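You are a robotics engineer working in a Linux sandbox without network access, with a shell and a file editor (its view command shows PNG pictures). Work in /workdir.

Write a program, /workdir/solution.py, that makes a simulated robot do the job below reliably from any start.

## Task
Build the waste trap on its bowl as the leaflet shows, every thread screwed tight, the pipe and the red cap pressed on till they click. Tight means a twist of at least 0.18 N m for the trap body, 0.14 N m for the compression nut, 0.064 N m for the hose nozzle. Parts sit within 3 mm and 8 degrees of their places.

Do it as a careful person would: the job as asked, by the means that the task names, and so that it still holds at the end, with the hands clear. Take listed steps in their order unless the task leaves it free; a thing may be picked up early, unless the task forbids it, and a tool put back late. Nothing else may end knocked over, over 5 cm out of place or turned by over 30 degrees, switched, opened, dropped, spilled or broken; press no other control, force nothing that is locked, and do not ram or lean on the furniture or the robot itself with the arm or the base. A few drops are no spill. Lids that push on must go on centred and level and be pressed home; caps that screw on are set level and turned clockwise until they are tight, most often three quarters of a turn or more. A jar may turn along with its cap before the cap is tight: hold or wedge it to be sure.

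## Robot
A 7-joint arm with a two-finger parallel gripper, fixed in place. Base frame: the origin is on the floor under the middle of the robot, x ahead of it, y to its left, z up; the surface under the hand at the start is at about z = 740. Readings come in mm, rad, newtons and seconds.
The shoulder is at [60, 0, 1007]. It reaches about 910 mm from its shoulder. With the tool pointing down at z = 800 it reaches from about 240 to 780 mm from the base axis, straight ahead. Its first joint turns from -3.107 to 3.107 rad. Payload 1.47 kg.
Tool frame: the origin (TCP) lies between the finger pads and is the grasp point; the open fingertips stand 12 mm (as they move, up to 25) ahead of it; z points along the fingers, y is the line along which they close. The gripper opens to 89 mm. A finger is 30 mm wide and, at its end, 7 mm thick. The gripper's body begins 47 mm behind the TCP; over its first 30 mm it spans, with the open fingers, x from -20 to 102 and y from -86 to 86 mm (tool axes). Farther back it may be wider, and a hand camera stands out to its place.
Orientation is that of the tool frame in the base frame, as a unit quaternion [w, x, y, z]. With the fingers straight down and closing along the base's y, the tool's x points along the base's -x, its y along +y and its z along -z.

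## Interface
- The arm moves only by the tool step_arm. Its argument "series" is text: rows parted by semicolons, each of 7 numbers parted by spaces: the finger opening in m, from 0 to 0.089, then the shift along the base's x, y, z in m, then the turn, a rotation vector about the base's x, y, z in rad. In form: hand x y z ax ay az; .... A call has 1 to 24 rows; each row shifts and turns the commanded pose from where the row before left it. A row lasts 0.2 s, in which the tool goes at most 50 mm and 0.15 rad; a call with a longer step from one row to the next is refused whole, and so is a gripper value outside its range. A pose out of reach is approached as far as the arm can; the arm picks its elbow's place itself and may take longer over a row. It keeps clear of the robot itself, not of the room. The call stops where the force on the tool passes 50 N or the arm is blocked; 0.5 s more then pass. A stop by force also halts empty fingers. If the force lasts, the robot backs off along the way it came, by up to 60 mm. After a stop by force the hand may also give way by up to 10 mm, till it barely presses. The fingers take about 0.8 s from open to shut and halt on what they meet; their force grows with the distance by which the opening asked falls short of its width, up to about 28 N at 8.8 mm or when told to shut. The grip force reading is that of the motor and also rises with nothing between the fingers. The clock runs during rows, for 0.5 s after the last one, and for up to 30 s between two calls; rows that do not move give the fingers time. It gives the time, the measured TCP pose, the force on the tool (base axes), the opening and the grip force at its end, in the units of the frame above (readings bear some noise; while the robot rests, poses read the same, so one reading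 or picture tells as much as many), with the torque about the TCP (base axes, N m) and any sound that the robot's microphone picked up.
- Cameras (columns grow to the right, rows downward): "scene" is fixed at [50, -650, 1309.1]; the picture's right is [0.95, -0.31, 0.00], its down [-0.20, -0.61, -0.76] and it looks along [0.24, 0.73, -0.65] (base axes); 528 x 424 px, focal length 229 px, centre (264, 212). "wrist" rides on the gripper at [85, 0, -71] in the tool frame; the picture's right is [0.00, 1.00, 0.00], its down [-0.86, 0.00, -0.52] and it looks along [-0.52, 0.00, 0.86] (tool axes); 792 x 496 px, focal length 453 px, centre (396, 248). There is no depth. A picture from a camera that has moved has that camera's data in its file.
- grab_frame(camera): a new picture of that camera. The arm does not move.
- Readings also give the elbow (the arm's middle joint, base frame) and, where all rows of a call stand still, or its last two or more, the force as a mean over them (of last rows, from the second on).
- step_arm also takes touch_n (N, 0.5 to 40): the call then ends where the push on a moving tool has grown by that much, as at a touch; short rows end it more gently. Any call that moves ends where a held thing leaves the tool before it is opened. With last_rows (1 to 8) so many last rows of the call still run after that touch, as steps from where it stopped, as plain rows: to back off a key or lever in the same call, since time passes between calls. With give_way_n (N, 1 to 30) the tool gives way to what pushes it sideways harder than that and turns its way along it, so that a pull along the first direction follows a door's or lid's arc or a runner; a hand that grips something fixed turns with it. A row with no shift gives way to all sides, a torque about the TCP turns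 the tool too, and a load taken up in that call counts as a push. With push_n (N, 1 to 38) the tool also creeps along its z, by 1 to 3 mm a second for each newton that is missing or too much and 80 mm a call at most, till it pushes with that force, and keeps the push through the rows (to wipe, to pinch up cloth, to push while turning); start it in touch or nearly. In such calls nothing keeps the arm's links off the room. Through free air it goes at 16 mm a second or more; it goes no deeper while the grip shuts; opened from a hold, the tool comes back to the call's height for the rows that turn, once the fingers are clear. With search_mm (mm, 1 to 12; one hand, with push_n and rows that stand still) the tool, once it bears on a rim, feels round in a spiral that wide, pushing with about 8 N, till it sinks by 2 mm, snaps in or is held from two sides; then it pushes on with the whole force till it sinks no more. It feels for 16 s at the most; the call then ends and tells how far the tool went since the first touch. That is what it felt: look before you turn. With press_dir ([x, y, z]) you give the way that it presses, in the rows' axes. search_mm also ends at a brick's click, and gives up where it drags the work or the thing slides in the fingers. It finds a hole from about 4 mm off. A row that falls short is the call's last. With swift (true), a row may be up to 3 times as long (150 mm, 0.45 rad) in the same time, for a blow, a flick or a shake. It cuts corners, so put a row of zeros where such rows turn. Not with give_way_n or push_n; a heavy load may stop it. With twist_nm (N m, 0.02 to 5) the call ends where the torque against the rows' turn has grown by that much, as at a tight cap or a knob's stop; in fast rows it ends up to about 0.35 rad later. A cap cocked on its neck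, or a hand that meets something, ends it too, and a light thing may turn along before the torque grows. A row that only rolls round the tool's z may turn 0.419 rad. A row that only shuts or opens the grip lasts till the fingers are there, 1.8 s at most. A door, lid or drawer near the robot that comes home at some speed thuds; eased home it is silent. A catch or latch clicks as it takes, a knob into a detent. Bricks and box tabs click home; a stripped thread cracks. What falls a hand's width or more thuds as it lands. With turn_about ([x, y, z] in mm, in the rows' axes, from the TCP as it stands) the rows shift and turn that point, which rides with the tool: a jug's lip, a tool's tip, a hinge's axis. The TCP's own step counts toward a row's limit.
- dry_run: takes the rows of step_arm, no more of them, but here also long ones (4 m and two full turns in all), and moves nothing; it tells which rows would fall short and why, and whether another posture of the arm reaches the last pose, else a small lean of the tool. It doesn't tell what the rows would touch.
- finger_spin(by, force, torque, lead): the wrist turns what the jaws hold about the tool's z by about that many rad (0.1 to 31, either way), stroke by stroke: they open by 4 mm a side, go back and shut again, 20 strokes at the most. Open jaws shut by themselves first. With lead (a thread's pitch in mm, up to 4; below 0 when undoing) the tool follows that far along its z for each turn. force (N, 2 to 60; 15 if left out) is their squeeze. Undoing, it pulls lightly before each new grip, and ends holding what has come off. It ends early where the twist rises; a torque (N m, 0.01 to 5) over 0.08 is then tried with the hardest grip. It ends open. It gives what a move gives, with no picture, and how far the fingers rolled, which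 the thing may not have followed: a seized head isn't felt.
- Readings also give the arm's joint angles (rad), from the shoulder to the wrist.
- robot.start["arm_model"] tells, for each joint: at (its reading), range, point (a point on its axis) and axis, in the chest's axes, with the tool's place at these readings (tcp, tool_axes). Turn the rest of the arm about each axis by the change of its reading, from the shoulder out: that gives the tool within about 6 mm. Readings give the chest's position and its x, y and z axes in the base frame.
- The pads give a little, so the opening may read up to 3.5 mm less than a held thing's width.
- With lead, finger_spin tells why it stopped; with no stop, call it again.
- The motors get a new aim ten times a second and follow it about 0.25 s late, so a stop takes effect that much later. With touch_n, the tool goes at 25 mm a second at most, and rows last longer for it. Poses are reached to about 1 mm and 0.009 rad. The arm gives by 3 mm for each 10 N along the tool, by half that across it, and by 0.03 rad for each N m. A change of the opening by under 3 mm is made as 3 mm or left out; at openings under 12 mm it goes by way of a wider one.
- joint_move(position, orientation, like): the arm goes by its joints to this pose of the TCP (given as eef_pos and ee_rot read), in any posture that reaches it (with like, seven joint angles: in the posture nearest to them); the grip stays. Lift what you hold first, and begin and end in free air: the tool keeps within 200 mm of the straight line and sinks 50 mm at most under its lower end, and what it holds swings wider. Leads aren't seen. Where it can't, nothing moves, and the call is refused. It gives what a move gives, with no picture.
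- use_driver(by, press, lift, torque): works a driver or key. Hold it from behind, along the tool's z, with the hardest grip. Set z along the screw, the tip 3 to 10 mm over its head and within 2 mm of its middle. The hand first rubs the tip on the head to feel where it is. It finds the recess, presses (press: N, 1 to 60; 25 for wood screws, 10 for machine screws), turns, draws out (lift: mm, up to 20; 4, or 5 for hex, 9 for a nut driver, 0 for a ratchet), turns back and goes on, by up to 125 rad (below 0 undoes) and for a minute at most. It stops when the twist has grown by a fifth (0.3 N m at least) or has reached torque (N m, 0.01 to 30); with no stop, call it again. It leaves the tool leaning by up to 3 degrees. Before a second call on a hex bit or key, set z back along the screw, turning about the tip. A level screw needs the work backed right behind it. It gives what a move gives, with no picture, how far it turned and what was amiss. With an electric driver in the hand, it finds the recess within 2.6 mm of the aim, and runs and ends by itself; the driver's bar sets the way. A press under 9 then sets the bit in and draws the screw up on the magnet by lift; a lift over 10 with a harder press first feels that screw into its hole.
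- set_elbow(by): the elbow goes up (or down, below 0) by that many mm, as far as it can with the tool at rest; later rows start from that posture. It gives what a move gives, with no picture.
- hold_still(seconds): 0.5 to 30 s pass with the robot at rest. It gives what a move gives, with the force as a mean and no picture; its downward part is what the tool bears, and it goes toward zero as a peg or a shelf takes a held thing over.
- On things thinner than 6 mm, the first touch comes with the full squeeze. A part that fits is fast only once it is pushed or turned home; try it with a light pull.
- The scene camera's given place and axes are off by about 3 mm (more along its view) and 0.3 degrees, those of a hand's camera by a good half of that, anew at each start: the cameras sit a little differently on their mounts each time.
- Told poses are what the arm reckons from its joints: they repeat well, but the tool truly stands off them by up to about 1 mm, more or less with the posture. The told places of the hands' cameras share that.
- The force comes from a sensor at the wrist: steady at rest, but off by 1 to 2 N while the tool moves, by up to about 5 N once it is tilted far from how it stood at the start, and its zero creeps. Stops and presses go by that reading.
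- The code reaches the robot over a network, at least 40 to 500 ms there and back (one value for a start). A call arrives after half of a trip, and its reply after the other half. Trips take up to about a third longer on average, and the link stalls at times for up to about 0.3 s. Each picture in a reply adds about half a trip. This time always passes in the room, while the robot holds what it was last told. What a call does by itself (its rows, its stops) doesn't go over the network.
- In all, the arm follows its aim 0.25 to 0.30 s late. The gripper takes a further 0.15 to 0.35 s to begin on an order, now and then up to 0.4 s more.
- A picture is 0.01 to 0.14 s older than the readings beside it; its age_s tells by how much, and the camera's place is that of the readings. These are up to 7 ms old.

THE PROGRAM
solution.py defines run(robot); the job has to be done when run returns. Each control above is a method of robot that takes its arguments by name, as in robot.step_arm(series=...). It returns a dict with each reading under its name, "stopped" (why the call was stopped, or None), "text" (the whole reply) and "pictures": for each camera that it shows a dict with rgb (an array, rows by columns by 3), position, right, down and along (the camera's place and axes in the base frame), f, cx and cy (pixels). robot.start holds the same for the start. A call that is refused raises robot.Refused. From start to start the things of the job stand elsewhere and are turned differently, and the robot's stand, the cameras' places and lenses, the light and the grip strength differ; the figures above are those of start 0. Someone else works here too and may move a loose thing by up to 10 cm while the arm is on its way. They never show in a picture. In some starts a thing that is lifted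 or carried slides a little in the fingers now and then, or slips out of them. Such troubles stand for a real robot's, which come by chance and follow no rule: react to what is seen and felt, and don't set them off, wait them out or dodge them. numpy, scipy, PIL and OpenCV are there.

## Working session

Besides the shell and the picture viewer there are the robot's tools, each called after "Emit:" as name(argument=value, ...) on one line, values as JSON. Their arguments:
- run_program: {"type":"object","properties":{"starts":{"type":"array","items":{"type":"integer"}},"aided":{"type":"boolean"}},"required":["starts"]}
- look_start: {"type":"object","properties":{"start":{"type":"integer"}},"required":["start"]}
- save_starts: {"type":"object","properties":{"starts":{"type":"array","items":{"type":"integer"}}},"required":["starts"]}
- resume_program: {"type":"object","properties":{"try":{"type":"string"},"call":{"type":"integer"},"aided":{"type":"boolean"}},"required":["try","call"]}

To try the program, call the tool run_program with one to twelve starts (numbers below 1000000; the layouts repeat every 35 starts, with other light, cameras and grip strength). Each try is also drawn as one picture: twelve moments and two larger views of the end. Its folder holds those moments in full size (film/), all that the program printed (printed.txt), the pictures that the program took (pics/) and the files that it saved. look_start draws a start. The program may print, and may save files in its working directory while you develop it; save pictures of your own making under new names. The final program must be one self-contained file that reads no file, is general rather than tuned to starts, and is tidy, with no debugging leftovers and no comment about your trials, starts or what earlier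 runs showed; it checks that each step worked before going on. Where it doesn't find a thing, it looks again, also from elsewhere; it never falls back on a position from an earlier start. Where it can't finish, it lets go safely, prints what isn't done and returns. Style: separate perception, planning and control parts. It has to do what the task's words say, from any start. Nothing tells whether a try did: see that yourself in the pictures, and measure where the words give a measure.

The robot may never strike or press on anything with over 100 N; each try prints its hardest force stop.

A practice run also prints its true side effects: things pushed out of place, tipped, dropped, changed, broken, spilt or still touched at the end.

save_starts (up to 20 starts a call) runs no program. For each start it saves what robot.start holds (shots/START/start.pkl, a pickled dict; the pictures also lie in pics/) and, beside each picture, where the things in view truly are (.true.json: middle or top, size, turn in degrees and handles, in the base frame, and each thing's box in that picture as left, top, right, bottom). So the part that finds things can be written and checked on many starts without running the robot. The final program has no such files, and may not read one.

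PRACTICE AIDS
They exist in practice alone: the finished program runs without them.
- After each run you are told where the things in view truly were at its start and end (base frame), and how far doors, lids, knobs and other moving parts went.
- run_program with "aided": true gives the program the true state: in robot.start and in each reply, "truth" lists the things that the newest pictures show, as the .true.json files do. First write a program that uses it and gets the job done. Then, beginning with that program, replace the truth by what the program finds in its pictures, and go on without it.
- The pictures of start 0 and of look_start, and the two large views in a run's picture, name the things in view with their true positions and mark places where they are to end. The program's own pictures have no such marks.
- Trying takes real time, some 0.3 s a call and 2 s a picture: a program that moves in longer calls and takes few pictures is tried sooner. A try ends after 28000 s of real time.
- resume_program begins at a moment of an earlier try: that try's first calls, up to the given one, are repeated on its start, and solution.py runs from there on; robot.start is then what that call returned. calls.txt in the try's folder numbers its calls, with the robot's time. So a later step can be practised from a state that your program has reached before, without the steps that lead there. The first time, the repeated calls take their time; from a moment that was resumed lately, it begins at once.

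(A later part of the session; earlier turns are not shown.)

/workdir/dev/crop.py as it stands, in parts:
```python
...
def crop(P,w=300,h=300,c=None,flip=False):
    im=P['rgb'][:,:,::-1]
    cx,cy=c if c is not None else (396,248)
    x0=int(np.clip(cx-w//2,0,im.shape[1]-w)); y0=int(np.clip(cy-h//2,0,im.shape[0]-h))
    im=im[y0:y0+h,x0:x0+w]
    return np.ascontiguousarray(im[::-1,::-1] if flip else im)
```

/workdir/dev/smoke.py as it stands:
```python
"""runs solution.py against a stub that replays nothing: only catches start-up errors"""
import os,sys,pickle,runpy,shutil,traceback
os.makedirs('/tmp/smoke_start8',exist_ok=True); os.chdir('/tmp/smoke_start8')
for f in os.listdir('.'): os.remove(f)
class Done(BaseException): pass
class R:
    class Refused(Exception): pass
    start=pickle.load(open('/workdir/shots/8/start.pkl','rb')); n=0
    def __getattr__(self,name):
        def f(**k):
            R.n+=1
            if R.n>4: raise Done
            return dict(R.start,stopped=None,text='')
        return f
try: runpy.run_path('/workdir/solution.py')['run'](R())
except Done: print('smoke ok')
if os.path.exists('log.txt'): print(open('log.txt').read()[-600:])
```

```bash
cd /workdir && ls runs/077_start329 && sed -n 1,12p runs/077_start329/calls.txt | cut -c1-400; grep -n -i "click\|twist\|blocked\|crack\|thud" runs/077_start329/calls.txt | cut -c1-330 | head -50
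```

```text
calls.txt
film
film.png
pics
printed.txt
solution.py
1 3.5 s joint_move
2 4.6 s step_arm
3 4.9 s grab_frame
4 6.7 s joint_move
5 7.8 s step_arm
6 8.1 s grab_frame
7 9.8 s joint_move
8 10.8 s step_arm
9 11.1 s grab_frame
10 12.8 s joint_move
11 13.9 s step_arm
12 14.2 s grab_frame
```

View /workdir/runs/077_start329/film.png

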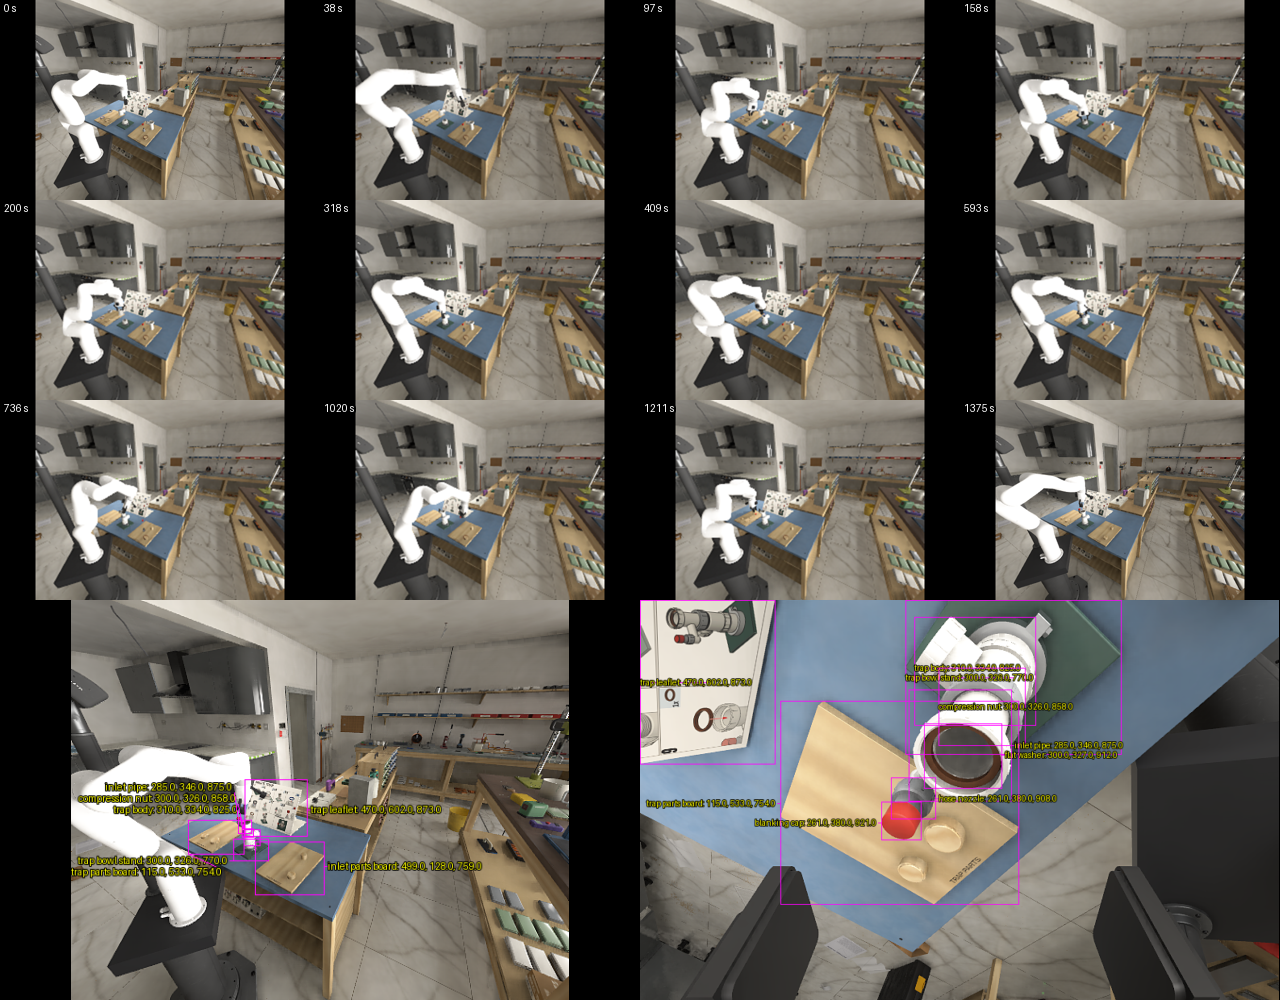

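```bash
cd /workdir && cat dev/src/50_control.py
```

```text
# ======================================================================================
# Control
# ======================================================================================

class Setback(Exception):
    """A step didn't work out, and things have to be looked at anew."""


class Arm:
    """The robot's controls, in terms of poses. It keeps both the pose last asked for (aim) and the one measured."""

    def __init__(self, robot):
        self.robot, self.clicks = robot, 0
        self.read(robot.start)
        self.aim, self.opening = self.pose, self.width

    def read(self, reply):
        w, *vector = reply['ee_rot']
        self.pose = Pose(reply['eef_pos'], Rotation.from_quat([*vector, w]).as_matrix())
        self.q, self.width, self.squeeze = np.array(reply['joint angles']), reply['grip_width'], reply['finger_force']
        self.force, self.torque = np.array(reply.get('mean force', reply['force'])), np.array(reply['wrist_torque'])

    def call(self, control, **arguments):
        try:
            reply = getattr(self.robot, control)(**arguments)
        except self.robot.Refused as refusal:
            self.aim = self.pose
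            raise Setback(f'a move was refused ({refusal})') from None
        heard = ' '.join(line for line in reply['text'].splitlines() if line.startswith('heard'))
        self.clicks += 'snap' in heard or 'click' in heard
        if 'eef_pos' in reply:
            self.read(reply)
        return reply

    def follow(self, poses, **options):
        """Goes through poses, a row for each. Gives why it was stopped, or None."""
        for first in range(0, len(poses), 24):
            rows, start = [], self.aim
            for pose in poses[first:first + 24]:
                shift, twist = np.round(pose.p - self.aim.p, 1), np.round(turn_vector(pose.R @ self.aim.R.T), 3)
                rows.append(' '.join(f'{x:.4f}' for x in (self.opening / 1000, *shift / 1000, *twist)))
                self.aim = Pose(self.aim.p + shift, turn(twist) @ self.aim.R)
            reply = self.call('step_arm', series='; '.join(rows), **options)
            stop = reply['stopped'] or ('out of reach' if 'out of reach' in reply['text'] else None)
            if stop:
                way, on_line = unit(self.aim.p - start.p), "on the row's line" in reply['text']
                self.aim = Pose(start.p + way * (way @ (self.pose.p - start.p)), self.aim.R) if on_line else self.pose
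                return stop
        return None

    def trace(self, goals, stride, **options):
        """Goes straight from one pose to the next, at most so many mm a row."""
        poses = [self.aim]
        for goal in goals:
            last = poses[-1]
            shift, twist = goal.p - last.p, turn_vector(goal.R @ last.R.T)
            count = int(max(np.linalg.norm(shift) / stride, np.linalg.norm(twist) / 0.1)) + 1
            poses += [Pose(last.p + share * shift, turn(share * twist) @ last.R) for share in np.arange(1, count + 1) / count]
        return self.follow(poses[1:], **options)

    def glide(self, goal, stride=25.0, **options):
        return self.trace([goal], stride, **options)

    def shift(self, by, stride=25.0, **options):
        return self.glide(self.aim.shifted(by), stride, **options)

    @property
    def empty(self):
        return self.width < 1.2 or self.squeeze < 4

    def rest(self, rows=2):
        self.follow([self.aim] * rows)
        return self.force

    def set_opening(self, opening):
        if abs(opening - self.opening) > 0.1:
            self.opening = np.clip(opening, 0, 89)
            self.rest(1)

    def go_by_joints(self, tool, q):
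        *vector, w = Rotation.from_matrix(tool.R).as_quat()
        stop = self.call('joint_move', position=tool.p.tolist(), orientation=[w, *vector], like=q.tolist())['stopped']
        self.aim = self.pose if stop else tool
        return stop

    def spin(self, angle, twist, pitch):
        """Screws on with the hardest grip, and ends open. Gives whether the twist came up to the one asked for."""
        reply = self.call('finger_spin', by=angle, force=60, torque=twist, lead=pitch)
        self.aim, self.opening = self.pose, self.width
        return 'rose to the torque' in reply['text']

    def frame(self):
        return self.call('grab_frame', camera='wrist')['pictures']['wrist']


class Hand:
    """What the arm does with things: carrying, gripping, setting down, screwing and pressing."""

    ROLL_LIMIT = 2.9        # of the last joint
    BRISK = 0.145           # how far the hand turns in a row where a thread runs free
    LAST_TURN = 1.3         # the roll that is kept in hand for tightening
    REGRIP = 9.0            # how much wider than a part the fingers open between two strokes

    def __init__(self, arm, planner):
        self.arm, self.planner, self.world = arm, planner, planner.world
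        self.grasp = None

    @property
    def held(self):
        """The pose of the part in the hand."""
        return self.arm.pose @ self.grasp.hold

    @property
    def upright(self):
        return angle_between(self.arm.pose.axis, -UP) < deg(6)

    # ---- moving

    def travel(self, tool, q=None):
        """Goes to a tool pose by a way that is clear of everything. A hand that is hemmed in edges out first."""
        arm, planner = self.arm, self.planner
        q = planner.chain.solve(Pose.stack([tool]))[0][0] if q is None else q
        for _ in range(3):
            if self.grasp and self.carry(tool, q) or self.go_over(tool, q):
                return
            arm.shift(planner.way_out(arm.pose, arm.opening, self.grasp), 4, touch_n=8)
            self.check_hold()
        planner.failed.append(tool)
        raise Setback('there is no clear way')

    def carry(self, tool, q):
        """Carries the held part low and slowly, so that it has not far to fall. False if that doesn't get it there."""
        arm = self.arm
        way = self.planner.low_way(arm.aim, arm.q, tool, q, self.grasp)
        if way is None:
            return False
        stop = arm.trace(way, 40, touch_n=8)
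        self.check_hold()
        if stop:
            nearest = np.argmin([np.linalg.norm(pose.p - arm.pose.p) for pose in way])
            arm.glide(way[max(nearest - 1, 0)], 8)
        return not stop

    def go_over(self, tool, q):
        """Goes high over everything: by the joints, or where that is refused in rows along the same way. False if there is none."""
        arm, chain = self.arm, self.planner.chain
        route = self.planner.route(arm.q, q, arm.opening, self.grasp)
        for posture in route or ():
            goal = tool if posture is route[-1] else chain.forward(posture)[0][0]
            try:
                stop = arm.go_by_joints(goal, posture)
            except Setback:
                stop = arm.trace([*chain.forward(np.linspace(arm.q, posture, 12)[1:-1])[0], goal], 25)
            self.check_hold()
            if stop:
                self.planner.failed.append(tool)
                raise Setback(f'the arm was stopped on its way ({stop})')
        return route is not None

    def picture(self, past_load=False):
        self.arm.rest(1)
        self.check_hold()
        load = joined((self.grasp.part.shape, self.grasp.hold)) if past_load and self.grasp else None
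        return Picture(self.arm.frame(), self.world.lens, self.arm.pose, self.arm.width, load)

    def withdraw(self, by=STANDOFF):
        self.arm.glide(self.arm.aim.backed(min(by, 12)), 4)
        if by > 12:
            self.arm.glide(self.arm.aim.backed(by - 12))

    def back_off(self):
        """Gets the hand, and what it holds, away from whatever is close to it."""
        arm, grasp = self.arm, self.grasp
        below, beside = self.planner.hand_room(Pose.stack([arm.pose]), arm.width)
        if grasp and clearance(self.held.apply(grasp.part.shape.cloud(8)), self.world.tower()) < 5:
            arm.shift((grasp.part.mouth + 10) * UP, 4, touch_n=20)
        elif not grasp and (below < 12 or beside < 20):
            self.withdraw(40)

    # ---- gripping

    def holds(self, grasp):
        return not self.arm.empty and grasp.width - 4 < self.arm.width < grasp.width + 2.5

    def check_hold(self):
        arm, grasp = self.arm, self.grasp
        if grasp is None or self.holds(grasp):
            return
        arm.rest(4)
        if arm.empty:
            self.world.left[grasp.part], self.grasp = self.held, None
            raise Setback('it has left the fingers')
        if not self.holds(grasp):
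            grasp.width, grasp.opening = arm.width + 1, max(grasp.opening, arm.width + 9)
            raise Setback('it has shifted in the fingers')

    def squeeze(self, grasp):
        self.arm.set_opening(grasp.width - WALL_SQUEEZE if grasp.part.ring else 0)
        return self.holds(grasp)

    def feel(self, goal, stride, force, expected):
        """Goes toward a goal till something is felt. A touch well short of where it is expected may be noise, and is tried again."""
        arm, way = self.arm, unit(goal.p - self.arm.aim.p)
        for _ in range(4):
            start = arm.pose.p
            felt = arm.glide(goal, stride, touch_n=force)
            if not felt or (expected.p - arm.pose.p) @ way < 1.5 or (arm.pose.p - start) @ way < 1:
                break
        return felt

    def close_on(self, grasp, pose):
        """Goes in from the standoff and shuts the fingers on a part. Inside a soft ring, a finger feels for the floor."""
        arm, tool, wall = self.arm, grasp.tool(pose), grasp.by_wall
        near, past = (tool.shifted(8 * pose.axis), tool.shifted(-3.5 * pose.axis)) if wall else (tool.backed(10), tool)
        felt = arm.glide(near, 5, touch_n=6) or self.feel(past, 0.8 if wall else 2, 1.5 if wall else 4, tool)
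        if felt and (tool.p - arm.pose.p) @ tool.axis > 2.8 or not self.squeeze(grasp):
            arm.set_opening(grasp.opening)
            self.withdraw()
            self.planner.failed.append(tool.backed(STANDOFF))
            raise Setback('the fingers missed it')
        self.grasp = Grasp(grasp.part, grasp.hold if wall and felt else arm.pose.inverse() @ pose, grasp.width, grasp.opening)

    def lift(self):
        """Draws the part off its peg, if it is on one, and up."""
        part, way = self.grasp.part, self.planner.way_up(self.grasp, self.held)
        self.world.loose.pop(part, None)
        self.world.perched.pop(part, None)
        self.arm.shift(way, 4)
        self.check_hold()

    def let_go(self):
        """Opens and withdraws. A soft ring may cling to the finger inside it; then it is gripped again."""
        arm, grasp = self.arm, self.grasp
        if grasp is None:
            return
        self.world.left[grasp.part], self.grasp = self.held, None
        arm.set_opening(grasp.width + 12 if grasp.by_wall else grasp.opening)
        if grasp.by_wall:
            self.withdraw(14)
            self.grasp = grasp if self.squeeze(grasp) else None
        self.withdraw(STANDOFF - 25 * grasp.part.ring)

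    def set_down(self, rest):
        """Lowers the held part onto the table till it, or a finger, touches, and lets go."""
        part = self.grasp.part
        self.touch_down(self.grasp.tool(rest).shifted(MOST_DROP * UP), 2, MOST_DROP + 12)
        self.let_go()
        if self.grasp is None:
            self.world.loose[part] = rest

    def shove(self, tool, shift):
        """Goes in from the standoff with the fingers shut, feels for the floor, and sweeps along just over it."""
        arm = self.arm
        felt = arm.glide(tool.backed(10), 5, touch_n=6) or arm.glide(tool, 1, touch_n=3) or arm.shift(-4 * UP, 0.8, touch_n=2)
        if not felt or np.linalg.norm(arm.pose.p - tool.p) < 5:
            arm.shift(1.2 * UP)
            arm.shift(shift, 4, touch_n=6)
            arm.shift(-2 * unit(shift))
        self.withdraw()

    # ---- pressing

    def press(self, force, floor, till_click=False):
        """Pushes straight down in small steps, up to a force or till the TCP is down at a height, and eases off.

        The arm yields aslant under a load, so each step leads against that, and gives way to any push from the side.
        Gives the greatest force.
        """
        arm = self.arm
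        zero, start, clicks = arm.rest(), arm.aim, arm.clicks
        slant, most = self.planner.chain.yielding(arm.q), 0.0
        for _ in range(70):
            load = arm.force - zero
            most = max(most, load[2])
            if load[2] > force or arm.pose.p[2] < floor or (till_click and arm.clicks > clicks):
                break
            step = 0.25 * load * [1, 1, 0] - np.clip(0.45 * (force - load[2]), 0.7, 2.0) * (slant if load[2] > 1 else UP)
            righted = turn(0.5 * turn_vector(start.R @ arm.pose.R.T) * (load[2] > 5))
            if arm.follow([Pose(arm.aim.p + step, righted @ arm.aim.R)]):
                break
        if most > 5:
            arm.glide(Pose(arm.pose.p, start.R), 5)
        return most

    def touch_down(self, tool, force, reach):
        """Comes down on a tool pose, and past it by a reach. Gives how far over the pose something was felt, or None."""
        arm = self.arm
        arm.glide(tool.shifted(5 * UP), 3, touch_n=force + 2)
        felt = self.feel(tool.shifted(-reach * UP), 1, force, tool)
        self.check_hold()
        return arm.pose.p[2] - tool.p[2] if felt else None

    def spread(self, tool, opening):
        """Feels for a rim with the fingertips and parts them. If a ring has caught there, they stroke it off outward."""
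        arm = self.arm
        over = self.touch_down(tool, 2, 1)
        if over is not None and over > 1:
            arm.shift(-UP)
            for wider in np.linspace(arm.opening, opening, 4)[1:]:
                sink, arm.opening = fingertip(arm.opening) - fingertip(wider), wider
                arm.follow([arm.aim.shifted(-sink * UP)] * 2)
        arm.set_opening(opening)

    # ---- screwing

    def turn_by(self, angle, stride, axis, lead, **options):
        """Turns the hand about an upright axis, clockwise from above, and sinks by the lead (mm for each rad)."""
        count = int(abs(angle) / stride - 1e-6) + 1
        start, roll = self.arm.aim, self.arm.q[6]
        poses = [start.turned(yawed(-a), axis).shifted(-lead * a * UP) for a in angle * np.arange(1, count + 1) / count]
        stop = self.arm.follow(poses, **options)
        return self.arm.q[6] - roll, stop

    def regrip(self, axis, roll):
        """Opens, brings the last joint to a roll, and grips again with the TCP on the axis."""
        arm, grasp, held = self.arm, self.grasp, self.held
        arm.set_opening(grasp.width + self.REGRIP)
        arm.glide(Pose([*axis[:2], arm.pose.p[2]], swing(arm.aim.axis, -UP) @ arm.aim.R))
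        self.turn_by(roll - arm.q[6], 0.4, arm.aim.p, 0)
        arm.set_opening(0)
        grasp.hold = arm.pose.inverse() @ held
        self.check_hold()

    def screw(self, free):
        """Screws the held part on: briskly for an angle that is known to be free, then with care. Gives whether it came tight."""
        arm, part = self.arm, self.grasp.part
        axis, lead = self.held.p, part.thread / THREAD_ANGLE
        low, high = self.planner.free_roll(arm.pose, arm.q, self.grasp, self.ROLL_LIMIT)
        while free > 0.1:
            if arm.q[6] > high - 0.45:
                self.regrip(axis, low)
            done, stop = self.turn_by(min(free, high - arm.q[6]), self.BRISK, axis, lead, twist_nm=part.firm)
            free = 0 if stop else free - max(done, 0.1)
        for _ in range(20):
            if arm.q[6] > high - self.LAST_TURN:
                self.regrip(axis, (low + high - self.LAST_TURN) / 2)
            if self.tighten(part):
                return True
        return False

    def tighten(self, part):
        """Turns a part on a little, and firmly home if it is then tight. Gives whether it is.

        The firm twist is tried in short turns, since the stand may slip round before it is reached.
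        """
        spin = functools.partial(self.arm.spin, pitch=2 * np.pi * part.thread / THREAD_ANGLE)
        if not spin(0.6, 1.15 * part.twist):
            return False
        spin(0.25, part.firm)
        return spin(0.25, part.firm) or spin(0.15, 1.15 * part.twist)

    def unscrew(self):
        """Undoes the held part, stroke by stroke, till it comes away at a light pull."""
        arm, part = self.arm, self.grasp.part
        axis, lead = self.held.p, part.thread / THREAD_ANGLE
        low, high = self.planner.free_roll(arm.pose, arm.q, self.grasp, self.ROLL_LIMIT)
        for angle in (THREAD_ANGLE + 0.8, np.pi, np.pi):
            while angle > 0.1:
                if arm.q[6] < low + 0.45:
                    self.regrip(axis, high)
                angle += min(self.turn_by(-min(angle, arm.q[6] - low), self.BRISK, axis, lead)[0], -0.1)
            start = arm.aim
            if not arm.shift(6 * UP, 1, touch_n=4):
                return self.lift()
            arm.glide(start, 2)
        raise Setback('it does not come undone')
```

```bash
cd /workdir && python3 - <<'E'
from PIL import Image, ImageDraw
ims=[]
for s in range(320,332):
    im=Image.open(f'runs/077_start{s}/film.png').convert('RGB').crop((640,600,1280,1000)).resize((512,320))
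    ImageDraw.Draw(im).text((4,4),str(s),fill=(255,0,0)); ims.append(im)
m=Image.new('RGB',(512*3,320*4))
for i,im in enumerate(ims): m.paste(im,(512*(i%3),320*(i//3)))
m.save('out/end077.png')
E
cat dev/wrap.py | head -80; cat dev/sum.py; ls runs/076_start312
```

```text
"""dev wrapper: logging, picture saving, checkpoints"""
import sys, os, pickle, time, functools, traceback, importlib.util
os.environ.setdefault('OMP_NUM_THREADS','1'); os.environ.setdefault('OPENBLAS_NUM_THREADS','1')
import numpy as np, cv2
cv2.setNumThreads(1)
import trap
from trap import *
np.set_printoptions(precision=1,suppress=True,linewidth=200)
LOG=open('log.txt' if 'start' in os.getcwd() else os.devnull,'a'); S=dict(n=0,pic=0,t=0,depth=0,truth={},fresh={})
TN={'red cap':'blanking cap'}
def say(*a): print(*a,file=LOG,flush=True)
def fmt(x):
    if isinstance(x,Pose):
        if x.p.ndim>1: return f'poses{len(x)}'
        return f'<{x.p} t{np.degrees(x.tilt):.1f} y{np.degrees(x.yaw):.1f}>'
    if isinstance(x,Part): return x.name
    if isinstance(x,Grasp): return f'G(w{x.width:.0f}/{x.opening:.0f} {fmt(x.hold)})'
    if isinstance(x,Transfer): return f'T({fmt(x.grasp)} rest {fmt(x.rest)})'
    if isinstance(x,Picture): return f'pic{x.k}'
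    if isinstance(x,Sighting): return f'S({fmt(x.pose)} o{x.outline:.2f} s{x.sharpness:.2f} m{x.merit:.2f})'
    if isinstance(x,(list,tuple)): return '['+' '.join(fmt(y) for y in x[:4])+(' ..' if len(x)>4 else '')+']'
    if isinstance(x,(float,np.floating)): return f'{x:.3g}'
    if isinstance(x,(np.ndarray,int,str,bool,np.bool_,type(None))): return str(x)
    return ''
def tr(name):
    t=S['truth'].get(TN.get(name,name))
    return f"true@{S['pic']-S['fresh'][t['name']]}:{t['centre']} t{t['tilt']} y{t['yaw']} z{t['foot_top_z']}" if t else ''
def traced(owner,name,before=False):
    f=getattr(owner,name)
    @functools.wraps(f)
    def g(*a,**k):
        args=' '.join(fmt(x) for x in a).strip(); pad='  '*S['depth']; c=time.process_time()
        if before: say(f"== {pad}{name}({args}) #{S['n']} t={S['t']:.0f}")
        S['depth']+=1
        try: r=f(*a,**k)
        except Setback as e: say(f'== {pad}{name} SETBACK {e}'); raise
        finally: S['depth']-=1
        part=next((x for x in a if isinstance(x,Part)),None); extra=tr(part.name) if part and name in TRUE else ''
        P=r.pose if isinstance(r,Sighting) else r
        if extra and isinstance(P,Pose) and name in('search','recheck','read_on_trap'): extra=f'mid{P.apply(part.shape.middle)} '+extra
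        if name=='track_stand' or name=='read_stand': extra=fmt(a[0].stand)+tr('trap bowl stand')
        c=time.process_time()-c
        if name in ('carry','close_on','touch_down','press','tighten','read_hold','track_stand','read_on_trap','transfer'): args=''
        if not before or r is not None: say(f"== {pad}{name}{'' if before else '('+args+')'} -> {fmt(r)} {extra}"+(f' cpu{c:.0f}' if c>3 and not before else ''))
        return r
    setattr(owner,name,g)
TRUE=('search','recheck','read_on_trap','read_hold')
SKIP=('t','eef_pos','ee_rot','force','mean force','wrist_torque','grip_width','finger_force','joint angles','elbow','chest position','chest axes',"joints allow a turn about the tool's z of")
def install():
    call=Arm.call
    def logged(self,control,**k):
        r=call(self,control,**k); S['n']+=1; S['t']=r.get('t',S['t'])
        for t in r.get('truth') or []: S['truth'][t['name']]=t; S['fresh'][t['name']]=S['pic']+(control=='grab_frame')
        if control!='grab_frame':
            extra=[l[:70] for l in r['text'].split('\n') if l.split(':')[0] not in SKIP]
            rows=k.get('series',''); opt={a:b for a,b in k.items() if a not in('series','position','orientation','like')}
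            say(f"#{S['n']} {control[:5]}{rows.count(';')+1 if rows else ''} {opt or ''} p={self.pose.p} tl={np.degrees(angle_between(self.pose.axis,-UP)):.1f} j7={self.q[6]:.2f} F={self.force} T={r['wrist_torque']} w={self.width}/{self.opening:.0f} ff={r['finger_force']}",extra or '')
        if 'heard' in r['text']: say('== HEARD',[l for l in r['text'].split('\n') if 'heard' in l],f"#{S['n']}")
        return r
    Arm.call=logged
    init=Picture.__init__
    def pic(self,frame,lens,tool,opening,*a):
        init(self,frame,lens,tool,opening,*a); S['pic']+=1; self.k=S['pic']
        pickle.dump(dict({a:b for a,b in frame.items() if a!='rgb'},png=cv2.imencode('.jpg',frame['rgb'],[1,97,cv2.IMWRITE_JPEG_SAMPLING_FACTOR,cv2.IMWRITE_JPEG_SAMPLING_FACTOR_444])[1],tool=(tool.p,tool.R),w=opening,n=S['n'],
            truth=dict(S['truth']),fresh=dict(S['fresh']),state=state(S['job'])),open(f'p{self.k:03d}.pk','wb'))
    Picture.__init__=pic
    for o,names,before in BEFORE:
        for n in names.split():
            if hasattr(o,n): traced(o,n,before)
    fit=Job.fit
    def fit2(self,part):
        if part in self.world.built: return True
        if S.get('stop')==part.name: return False
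        pickle.dump((S['n'],S['pic'],state(self)),open(f"ck{PARTS.index(part)}.pk",'wb')); say(f"== ======== {part.name} call {S['n']} cpu {time.process_time():.0f}")
        return fit(self,part)
    Job.fit=fit2
    rec=Job.recover
    def rec2(self,*a):
        S['setbacks']=S.get('setbacks',0)+1
        if S['setbacks']>S['most']: raise Abort
"""per-start summary of a run: setbacks, contacts, measurements"""
import sys,glob,re
for d in sorted(glob.glob(f'/workdir/runs/{sys.argv[1]}_start*'),key=lambda d:int(d.split('start')[1])):
    L=open(d+'/log.txt').read().split('\n'); o=[]; part=''; n=0; last=''
    for l in L:
        m=re.match(r'#(\d+)',l)
        if m:
            n=m.group(1)
            if 'leant' in l or 'stops so far' in l and 'force' in l.split('stopped')[-1] and 'changed by' not in l: o.append(f'!{n}')
        if '========' in l: part=l.split('========')[1].split(' call')[0].split(); o.append('|'+(part[0][:4] if part[-1]=='washer' else part[-1][:4]))
        elif 'SETBACK' in l:
            t=l.split('SETBACK ')[1]
            if (t,n)!=last: o.append(f'[{n}:{t[:22]}]')
            last=(t,n)
        elif 'touch_down() ->' in l and len(sys.argv)>2: v=l.split('-> ')[1].strip(); o.append('t'+(v if v=='None' else f'{float(v):.0f}'))
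        elif ' spin(' in l: o.append('+' if 'True' in l else '-')
        elif 'press() ->' in l and float(l.split('-> ')[1])>9: o.append(f"P{float(l.split('-> ')[1]):.0f}")
        elif 'HEARD' in l: o.append('*'+l.split('heard: ')[1][:5].strip("',"))
        elif ' put_down(' in l: o.append('put')
        elif ' regrasp(' in l: o.append('rg')
        elif ' find_stand(' in l: o.append('STAND')
        elif ' survey(' in l: o.append('sv')
        elif 'hover()' in l: o.append('h')
        elif 'carry() -> False' in l: o.append('HIGH')
        elif 'CRASH' in l or 'ABORT' in l or '== END' in l: o.append(l[3:22])
    print(d.split('start')[1],' '.join(o).replace('+ +','++').replace('- -','--').replace('+ +','++').replace('- +','-+'))
calls.txt
ck0.pk
ck1.pk
ck2.pk
ck3.pk
ck4.pk
ck5.pk
ck6.pk
ck7.pk
film
film.png
log.txt
p001.pk
p002.pk
p003.pk
p004.pk
p005.pk
p006.pk
p007.pk
p008.pk
p009.pk
p010.pk
p011.pk
p012.pk
p013.pk
p014.pk
p015.pk
p016.pk
p017.pk
p018.pk
p019.pk
p020.pk
p021.pk
p022.pk
p023.pk
p024.pk
p025.pk
p026.pk
p027.pk
p028.pk
p029.pk
p030.pk
p031.pk
p032.pk
p033.pk
p034.pk
p035.pk
p036.pk
p037.pk
p038.pk
p039.pk
p040.pk
p041.pk
p042.pk
p043.pk
p044.pk
p045.pk
p046.pk
p047.pk
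p048.pk
p049.pk
p050.pk
p051.pk
p052.pk
p053.pk
p054.pk
p055.pk
p056.pk
p057.pk
p058.pk
p059.pk
p060.pk
p061.pk
p062.pk
p063.pk
p064.pk
p065.pk
p066.pk
p067.pk
p068.pk
p069.pk
p070.pk
p071.pk
p072.pk
p073.pk
p074.pk
p075.pk
p076.pk
p077.pk
p078.pk
p079.pk
p080.pk
p081.pk
p082.pk
p083.pk
p084.pk
p085.pk
p086.pk
p087.pk
p088.pk
p089.pk
p090.pk
p091.pk
p092.pk
p093.pk
p094.pk
p095.pk
p096.pk
p097.pk
p098.pk
p099.pk
p100.pk
p101.pk
p102.pk
p103.pk
p104.pk
p105.pk
p106.pk
p107.pk
p108.pk
p109.pk
p110.pk
p111.pk
p112.pk
p113.pk
p114.pk
p115.pk
p116.pk
p117.pk
p118.pk
p119.pk
p120.pk
p121.pk
p122.pk
p123.pk
p124.pk
p125.pk
pics
printed.txt
solution.py
```

View /workdir/out/end077.png

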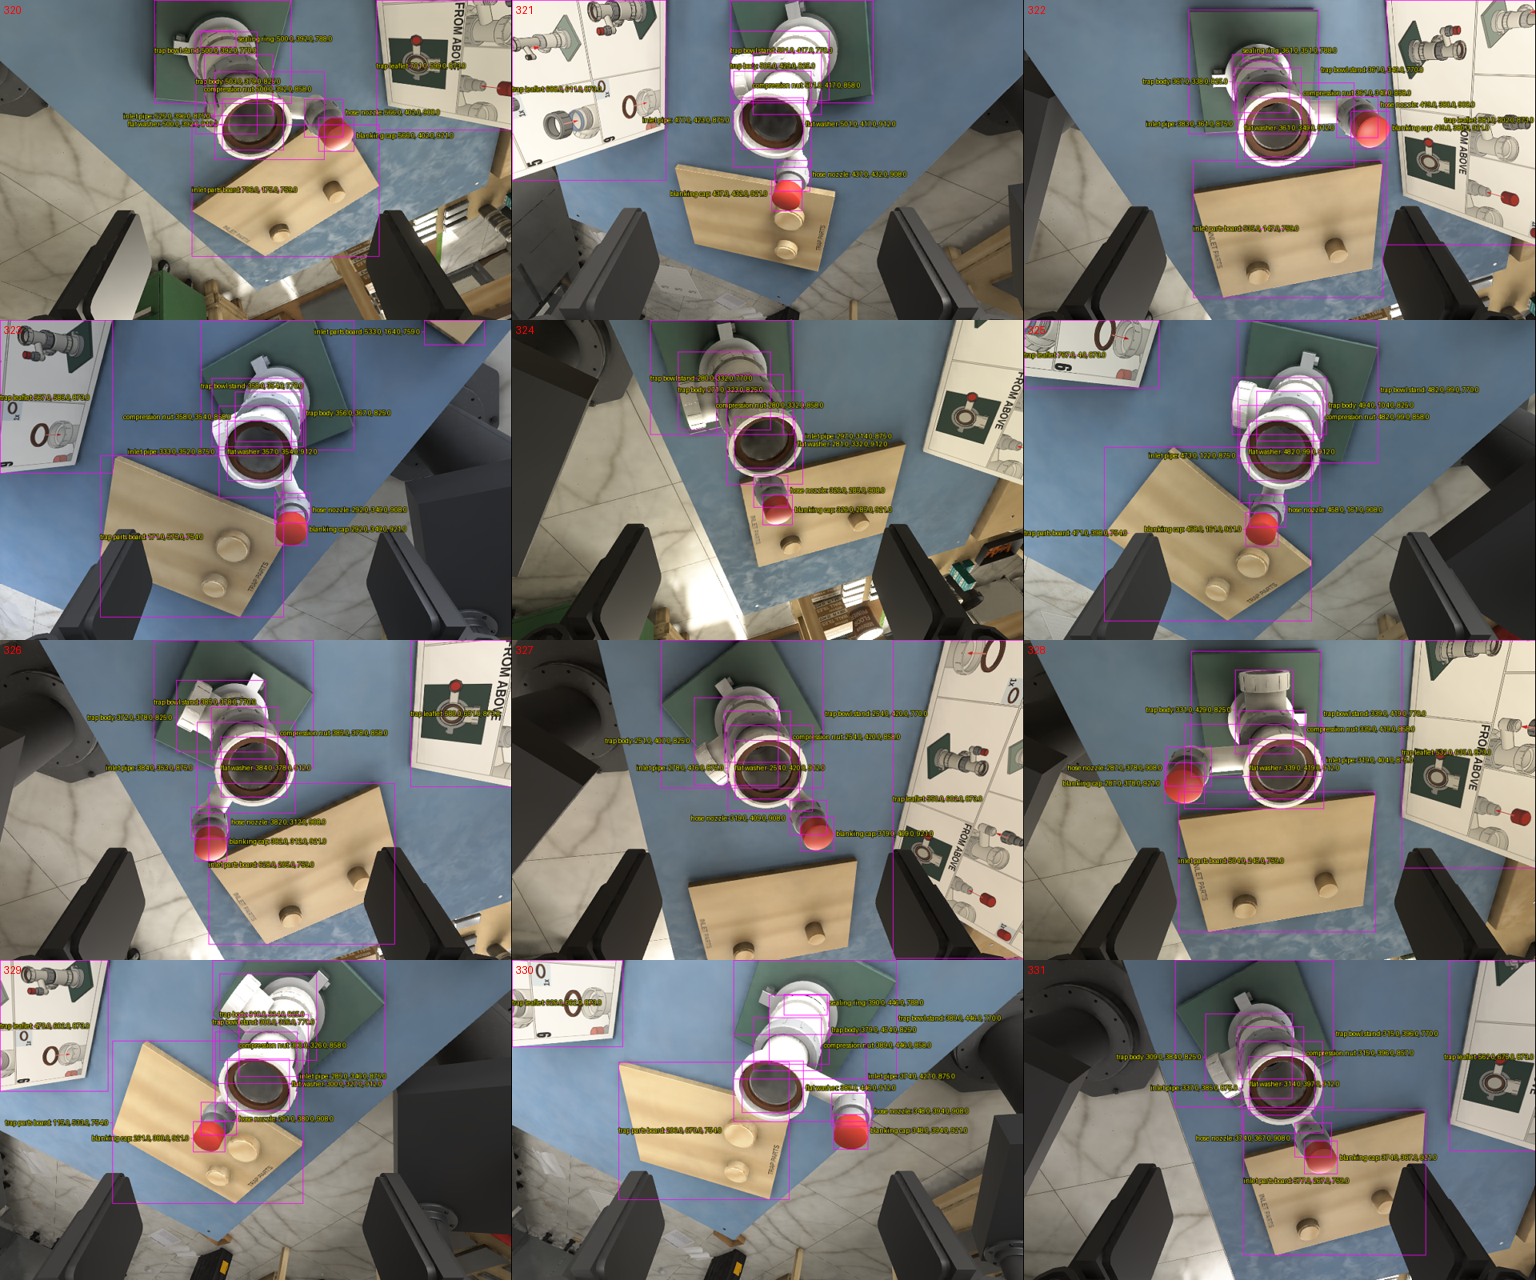

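```bash
cd /workdir && python3 dev/sum.py 076; grep -h "finge" runs/076_start298/log.txt | cut -c1-330 | head -20; cat dev/sol_dev.py; sed -n 80,140p dev/wrap.py
```

```text
291 |ring sv h P14 |body put put h + -+ |comp h |nut h +++ |pipe h *snap P24 |nozz [420:it is no longer where ] h +++ |cap h *snap P13 |flat h END t=1190 cpu=124
292 |ring sv h |body h +++ |comp h |nut h + -+ |pipe h rg *snap P29 |nozz h +++ |cap h *snap P11 |flat h END t=1042 cpu=116
293 |ring sv h [56:it has left the finger] h |body h +++ |comp h [199:it has left the finger] [213:it is no longer where ] h |nut put h +++ STAND |pipe put h *snap P28 |nozz h +++ |cap h *snap P19 |flat h END t=1445 cpu=126
294 |ring sv h |body h +++ |comp h |nut [215:the fingers missed it] h + --+ |pipe h *snap P27 |nozz h +++ |cap h *snap P23 |flat h END t=1055 cpu=122
295 |ring sv h |body put h +++ |comp h |nut h +++ |pipe h *snap P21 |nozz h +++ |cap h *snap P15 |flat h END t=1070 cpu=117
296 |ring sv h |body put h +++ |comp h |nut put h -+++ |pipe h rg *snap P27 |nozz h +++ |cap h *snap P24 |flat h END t=1171 cpu=132
297 |ring sv h |body h +++ |comp h |nut h +++ |pipe h *snap P18 |nozz h +++ |cap h *snap P18 |flat h END t=1038 cpu=114
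298 |ring sv h h P12 |body h +++ rg put h +++ |comp h |nut h +++ |pipe h [451:it has left the finger] h P16 h P16 h *snap P24 |nozz put h h rg +++ |cap h *snap P21 |flat h END t=1752 cpu=155
299 |ring sv h [55:it has left the finger] h |body put h +++ |comp h |nut h + -+ |pipe h *snap P24 |nozz h rg +++ |cap h *snap P17 |flat sv h END t=1172 cpu=115
303 |ring sv h [58:it has left the finger] h |body put h +++ |comp h |nut [262:it is no longer where ] put h +++ |pipe h *snap P26 |nozz h +++ |cap put put h *snap P14 |flat h END t=1392 cpu=127
312 |ring sv h |body put put h +++ rg put h + -+ |comp h |nut h +++ |pipe put h rg [509:it is not on the trap] h P16 h P16 h P17 [581:it does not go on] put h rg rg *snap P31 |nozz h +++ |cap h *snap P20 |flat h END t=1828 cpu=196
314 |ring sv h |body h +++ |comp h |nut h + -+ |pipe h *snap P27 |nozz h +++ |cap h *snap P18 |flat h END t=1106 cpu=111
#207 finge {'by': 0.6, 'force': 60, 'torque': 0.207, 'lead': 3.0} p=[357.9 313.1 870. ] tl=0.2 j7=0.81 F=[ 0.6 -0.3  0. ] T=[0.03, 0.14, 0.0] w=73.5/0 ff=0.1 ['fingers rolled: 0.314', 'strokes: 2', 'stopped: the twist at the wrist rose to the torque asked for']
#208 finge {'by': 0.25, 'force': 60, 'torque': 0.32, 'lead': 3.0} p=[357.7 313.1 869.7] tl=0.1 j7=0.84 F=[ 0.3 -0.1 -0.1] T=[0.02, 0.1, 0.0] w=74.1/74 ff=0.0 ['fingers rolled: 0.0', 'strokes: 2', 'stopped: the twist at the wrist rose to the torque asked for']
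#209 finge {'by': 0.25, 'force': 60, 'torque': 0.32, 'lead': 3.0} p=[358.  313.1 869.6] tl=0.2 j7=0.84 F=[ 0.4 -0.1  0.2] T=[0.03, 0.1, -0.02] w=74.1/74 ff=0.0 ['fingers rolled: 0.0', 'strokes: 2', 'stopped: the twist at the wrist rose to the torque asked for']
#310 finge {'by': 0.6, 'force': 60, 'torque': 0.207, 'lead': 3.0} p=[358.  313.3 871.8] tl=0.1 j7=1.19 F=[ 0.4 -0.6 -0.1] T=[0.11, 0.11, -0.01] w=74.1/0 ff=0.1 ['fingers rolled: 0.314', 'strokes: 2', 'stopped: the twist at the wrist rose to the torque asked for']
#311 finge {'by': 0.25, 'force': 60, 'torque': 0.32, 'lead': 3.0} p=[357.3 313.3 871.7] tl=0.2 j7=1.34 F=[ 0.1 -0.5 -0. ] T=[0.12, 0.08, -0.01] w=73.2/74 ff=0.0 ['fingers rolled: 0.017', 'strokes: 2', 'stopped: the twist at the wrist rose to the torque asked for']
#312 finge {'by': 0.25, 'force': 60, 'torque': 0.32, 'lead': 3.0} p=[357.7 313.  871.7] tl=0.4 j7=1.34 F=[ 0.3 -0.3  0. ] T=[0.06, 0.11, -0.01] w=73.5/73 ff=0.1 ['fingers rolled: 0.0', 'strokes: 2', 'stopped: the twist at the wrist rose to the torque asked for']
#417 finge {'by': 0.6, 'force': 60, 'torque': 0.161, 'lead': 3.0} p=[357.7 313.  874.9] tl=0.2 j7=1.28 F=[0.  0.2 0.5] T=[0.0, 0.09, -0.02] w=69.8/0 ff=0.1 ['fingers rolled: 0.419', 'strokes: 2', 'stopped: the twist at the wrist rose to the torque asked for']
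#418 finge {'by': 0.25, 'force': 60, 'torque': 0.3, 'lead': 3.0} p=[357.4 313.  874.7] tl=0.2 j7=1.36 F=[0.2 0.1 0.6] T=[-0.01, 0.1, -0.02] w=69.8/70 ff=0.2 ['fingers rolled: 0.017', 'strokes: 2', 'stopped: the twist at the wrist rose to the torque asked for']
#419 finge {'by': 0.25, 'force': 60, 'torque': 0.3, 'lead': 3.0} p=[356.8 313.1 874.4] tl=0.1 j7=1.44 F=[0.2 0.1 0.3] T=[0.0, 0.06, -0.01] w=69.8/70 ff=0.1 ['fingers rolled: 0.017', 'strokes: 2', 'stopped: the twist at the wrist rose to the torque asked for']
==     carry SETBACK it has left the fingers
==   hover SETBACK it has left the fingers
== set_on SETBACK it has left the fingers
#693 finge {'by': 0.6, 'force': 60, 'torque': 0.0736, 'lead': 2.3333333333333335} p=[304.1 273.5 918.6] tl=0.2 j7=-0.56 F=[-0.4 -0.1  0.5] T=[-0.01, -0.03, 0.0] w=44.0/0 ff=0.0 ['fingers rolled: 0.035', 'strokes: 2', 'stopped: the twist at the wrist rose to the torque asked for']
#694 finge {'by': 0.25, 'force': 60, 'torque': 0.18, 'lead': 2.3333333333333335} p=[304.2 273.6 918.6] tl=0.3 j7=-0.43 F=[-0.2  0.   0.6] T=[-0.01, -0.01, 0.0] w=43.7/44 ff=0.1 ['fingers rolled: 0.017', 'strokes: 2', 'stopped: the twist at the wrist rose to the torque asked for']
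#695 finge {'by': 0.25, 'force': 60, 'torque': 0.18, 'lead': 2.3333333333333335} p=[304.3 273.8 918.7] tl=0.1 j7=-0.28 F=[-0.1  0.1  0.6] T=[-0.04, -0.02, 0.0] w=42.8/44 ff=0.0 ['fingers rolled: 0.017', 'strokes: 2', 'stopped: the twist at the wrist rose to the torque asked for']
import sys; sys.path.insert(0,'/workdir/dev')
import wrap
def run(robot): wrap.go(robot,most=10,surveys=6)
        if S['setbacks']>S['most']: raise Abort
        return rec(self,*a)
    Job.recover=rec2
    sv=Scout.survey
    def sv2(self):
        if self.surveys>=S['surveys']: raise Abort
        return sv(self)
    Scout.survey=sv2
class Abort(Exception): pass
BEFORE=[(Job,'shove pick put_down hover set_on regrasp press_home screw_home recover',True),(Scout,'survey find_loose find_stand inspect',True),(Hand,'screw unscrew',True),(Job,'thumb',False),
        (Hand,'carry close_on press touch_down',False),(Arm,'spin',False),(Planner,'transfer shove',False),(World,'read_layout read_stand track_stand recheck read_on_trap',False),(trap,'search read_hold',False)]
def state(job):
    w=job.world; nm={id(v):k for k,v in vars(trap).items() if isinstance(v,Shape)}; P=lambda p: None if p is None else (p.p,p.R); g=job.hand.grasp
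    return dict(mount=P(w.lens.mount),cast=w.lens.cast,offsets=list(w.lens.offsets),outline=w.outline,boards=[(nm[id(a)],P(b)) for a,b in w.boards],leaflet=[P(b) for a,b in w.leaflet],stand=P(w.stand),
        built={p.name:P(v) for p,v in w.built.items()},loose={p.name:P(v) for p,v in w.loose.items()},left={p.name:P(v) for p,v in w.left.items()},perched={p.name:P(v) for p,v in w.perched.items()},grasp=g and (g.part.name,P(g.hold),g.width,g.opening))
def restore(w,d):
    by={p.name:p for p in PARTS}; P=lambda p: None if p is None else Pose(*p)
    w.lens.mount,w.lens.cast,w.lens.offsets,w.outline=P(d['mount']),d['cast'],list(d['offsets']),d['outline']
    w.boards=[(getattr(trap,n),P(p)) for n,p in d['boards']]; w.leaflet=[(LEAFLET,P(p)) for p in d['leaflet']]; w.stand=P(d['stand'])
    w.built={by[n]:P(p) for n,p in d['built'].items()}; w.loose={by[n]:P(p) for n,p in d['loose'].items()}
    w.perched={by[n]:P(p) for n,p in d.get('perched',{}).items()}
    w.left={by[n]:P(p) for n,p in d.get('left',{}).items()}
    return d['grasp'] and Grasp(by[d['grasp'][0]],P(d['grasp'][1]),*d['grasp'][2:])
def inject(parts,far=(15,60)):
    """practice: lets parts fall beside the trap"""
    hover=Job.hover; rng=np.random.default_rng(sum(map(ord,os.getcwd()))); todo=list(parts)
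    def h(self):
        r=hover(self); g=self.hand.grasp
        if g.part in todo:
            todo.remove(g.part); say('== INJECT')
            for _ in range(50):
                v=rng.uniform(*far)*heading(rng.uniform(0,6.3))
                if g.part not in PITFALLS or flat_distance(self.hand.held.p+v,self.world.seat(PITFALLS[g.part]).p)>45: break
            self.arm.shift(v+8*UP); self.arm.set_opening(g.width+14); self.arm.set_opening(max(g.width-6,0)); self.hand.check_hold()
            return hover(self)
        return r
    Job.hover=h
def go(robot,resume=None,stop=None,most=1,surveys=2,main=None):
    install(); S.update(stop=stop,most=most,surveys=surveys)
    if 'arm_model' not in robot.start or 'eef_pos' not in robot.start:
        base=pickle.load(open('/workdir/shots/8/start.pkl','rb'))
        if 'eef_pos' not in robot.start: robot.start=dict(robot.hold_still(seconds=0.5))
        robot.start={**robot.start,'arm_model':base['arm_model']}
    job=S['job']=Job(robot)
    if resume:
        r=pickle.load(open(resume,'rb'))
        S['n'],S['pic'],d=(r['n'],int(resume[-6:-3]),r['state']) if isinstance(r,dict) else r; job.hand.grasp=g=restore(job.world,d)
        if g: job.arm.opening=g.width-WALL_SQUEEZE if g.part.ring else 0
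    try: main(job) if main else job.run()
    except Abort: say('== ABORT'); print('ABORT')
    except Exception: say('== CRASH',traceback.format_exc()); print('CRASH')
    say(f"== END t={S['t']:.0f} cpu={time.process_time():.0f}")
```

```bash
cd /workdir && cp dev/sol_dev.py solution.py && python3 dev/smoke.py
```

```text
smoke ok
== ======== sealing ring call 0 cpu 0
== find_loose(sealing ring) #0 t=0
#1 step_1  p=[ 409.   343.5 1078.5] tl=0.0 j7=-2.36 F=[0. 0. 0.] T=[0.0, 0.0, 0.0] w=88.7/89 ff=0.1 ['']
==   survey() #1 t=0
#2 joint  p=[ 409.   343.5 1078.5] tl=0.0 j7=-2.36 F=[0. 0. 0.] T=[0.0, 0.0, 0.0] w=88.7/89 ff=0.1 ['']
#3 step_1  p=[ 409.   343.5 1078.5] tl=0.0 j7=-2.36 F=[0. 0. 0.] T=[0.0, 0.0, 0.0] w=88.7/89 ff=0.1 ['']
```

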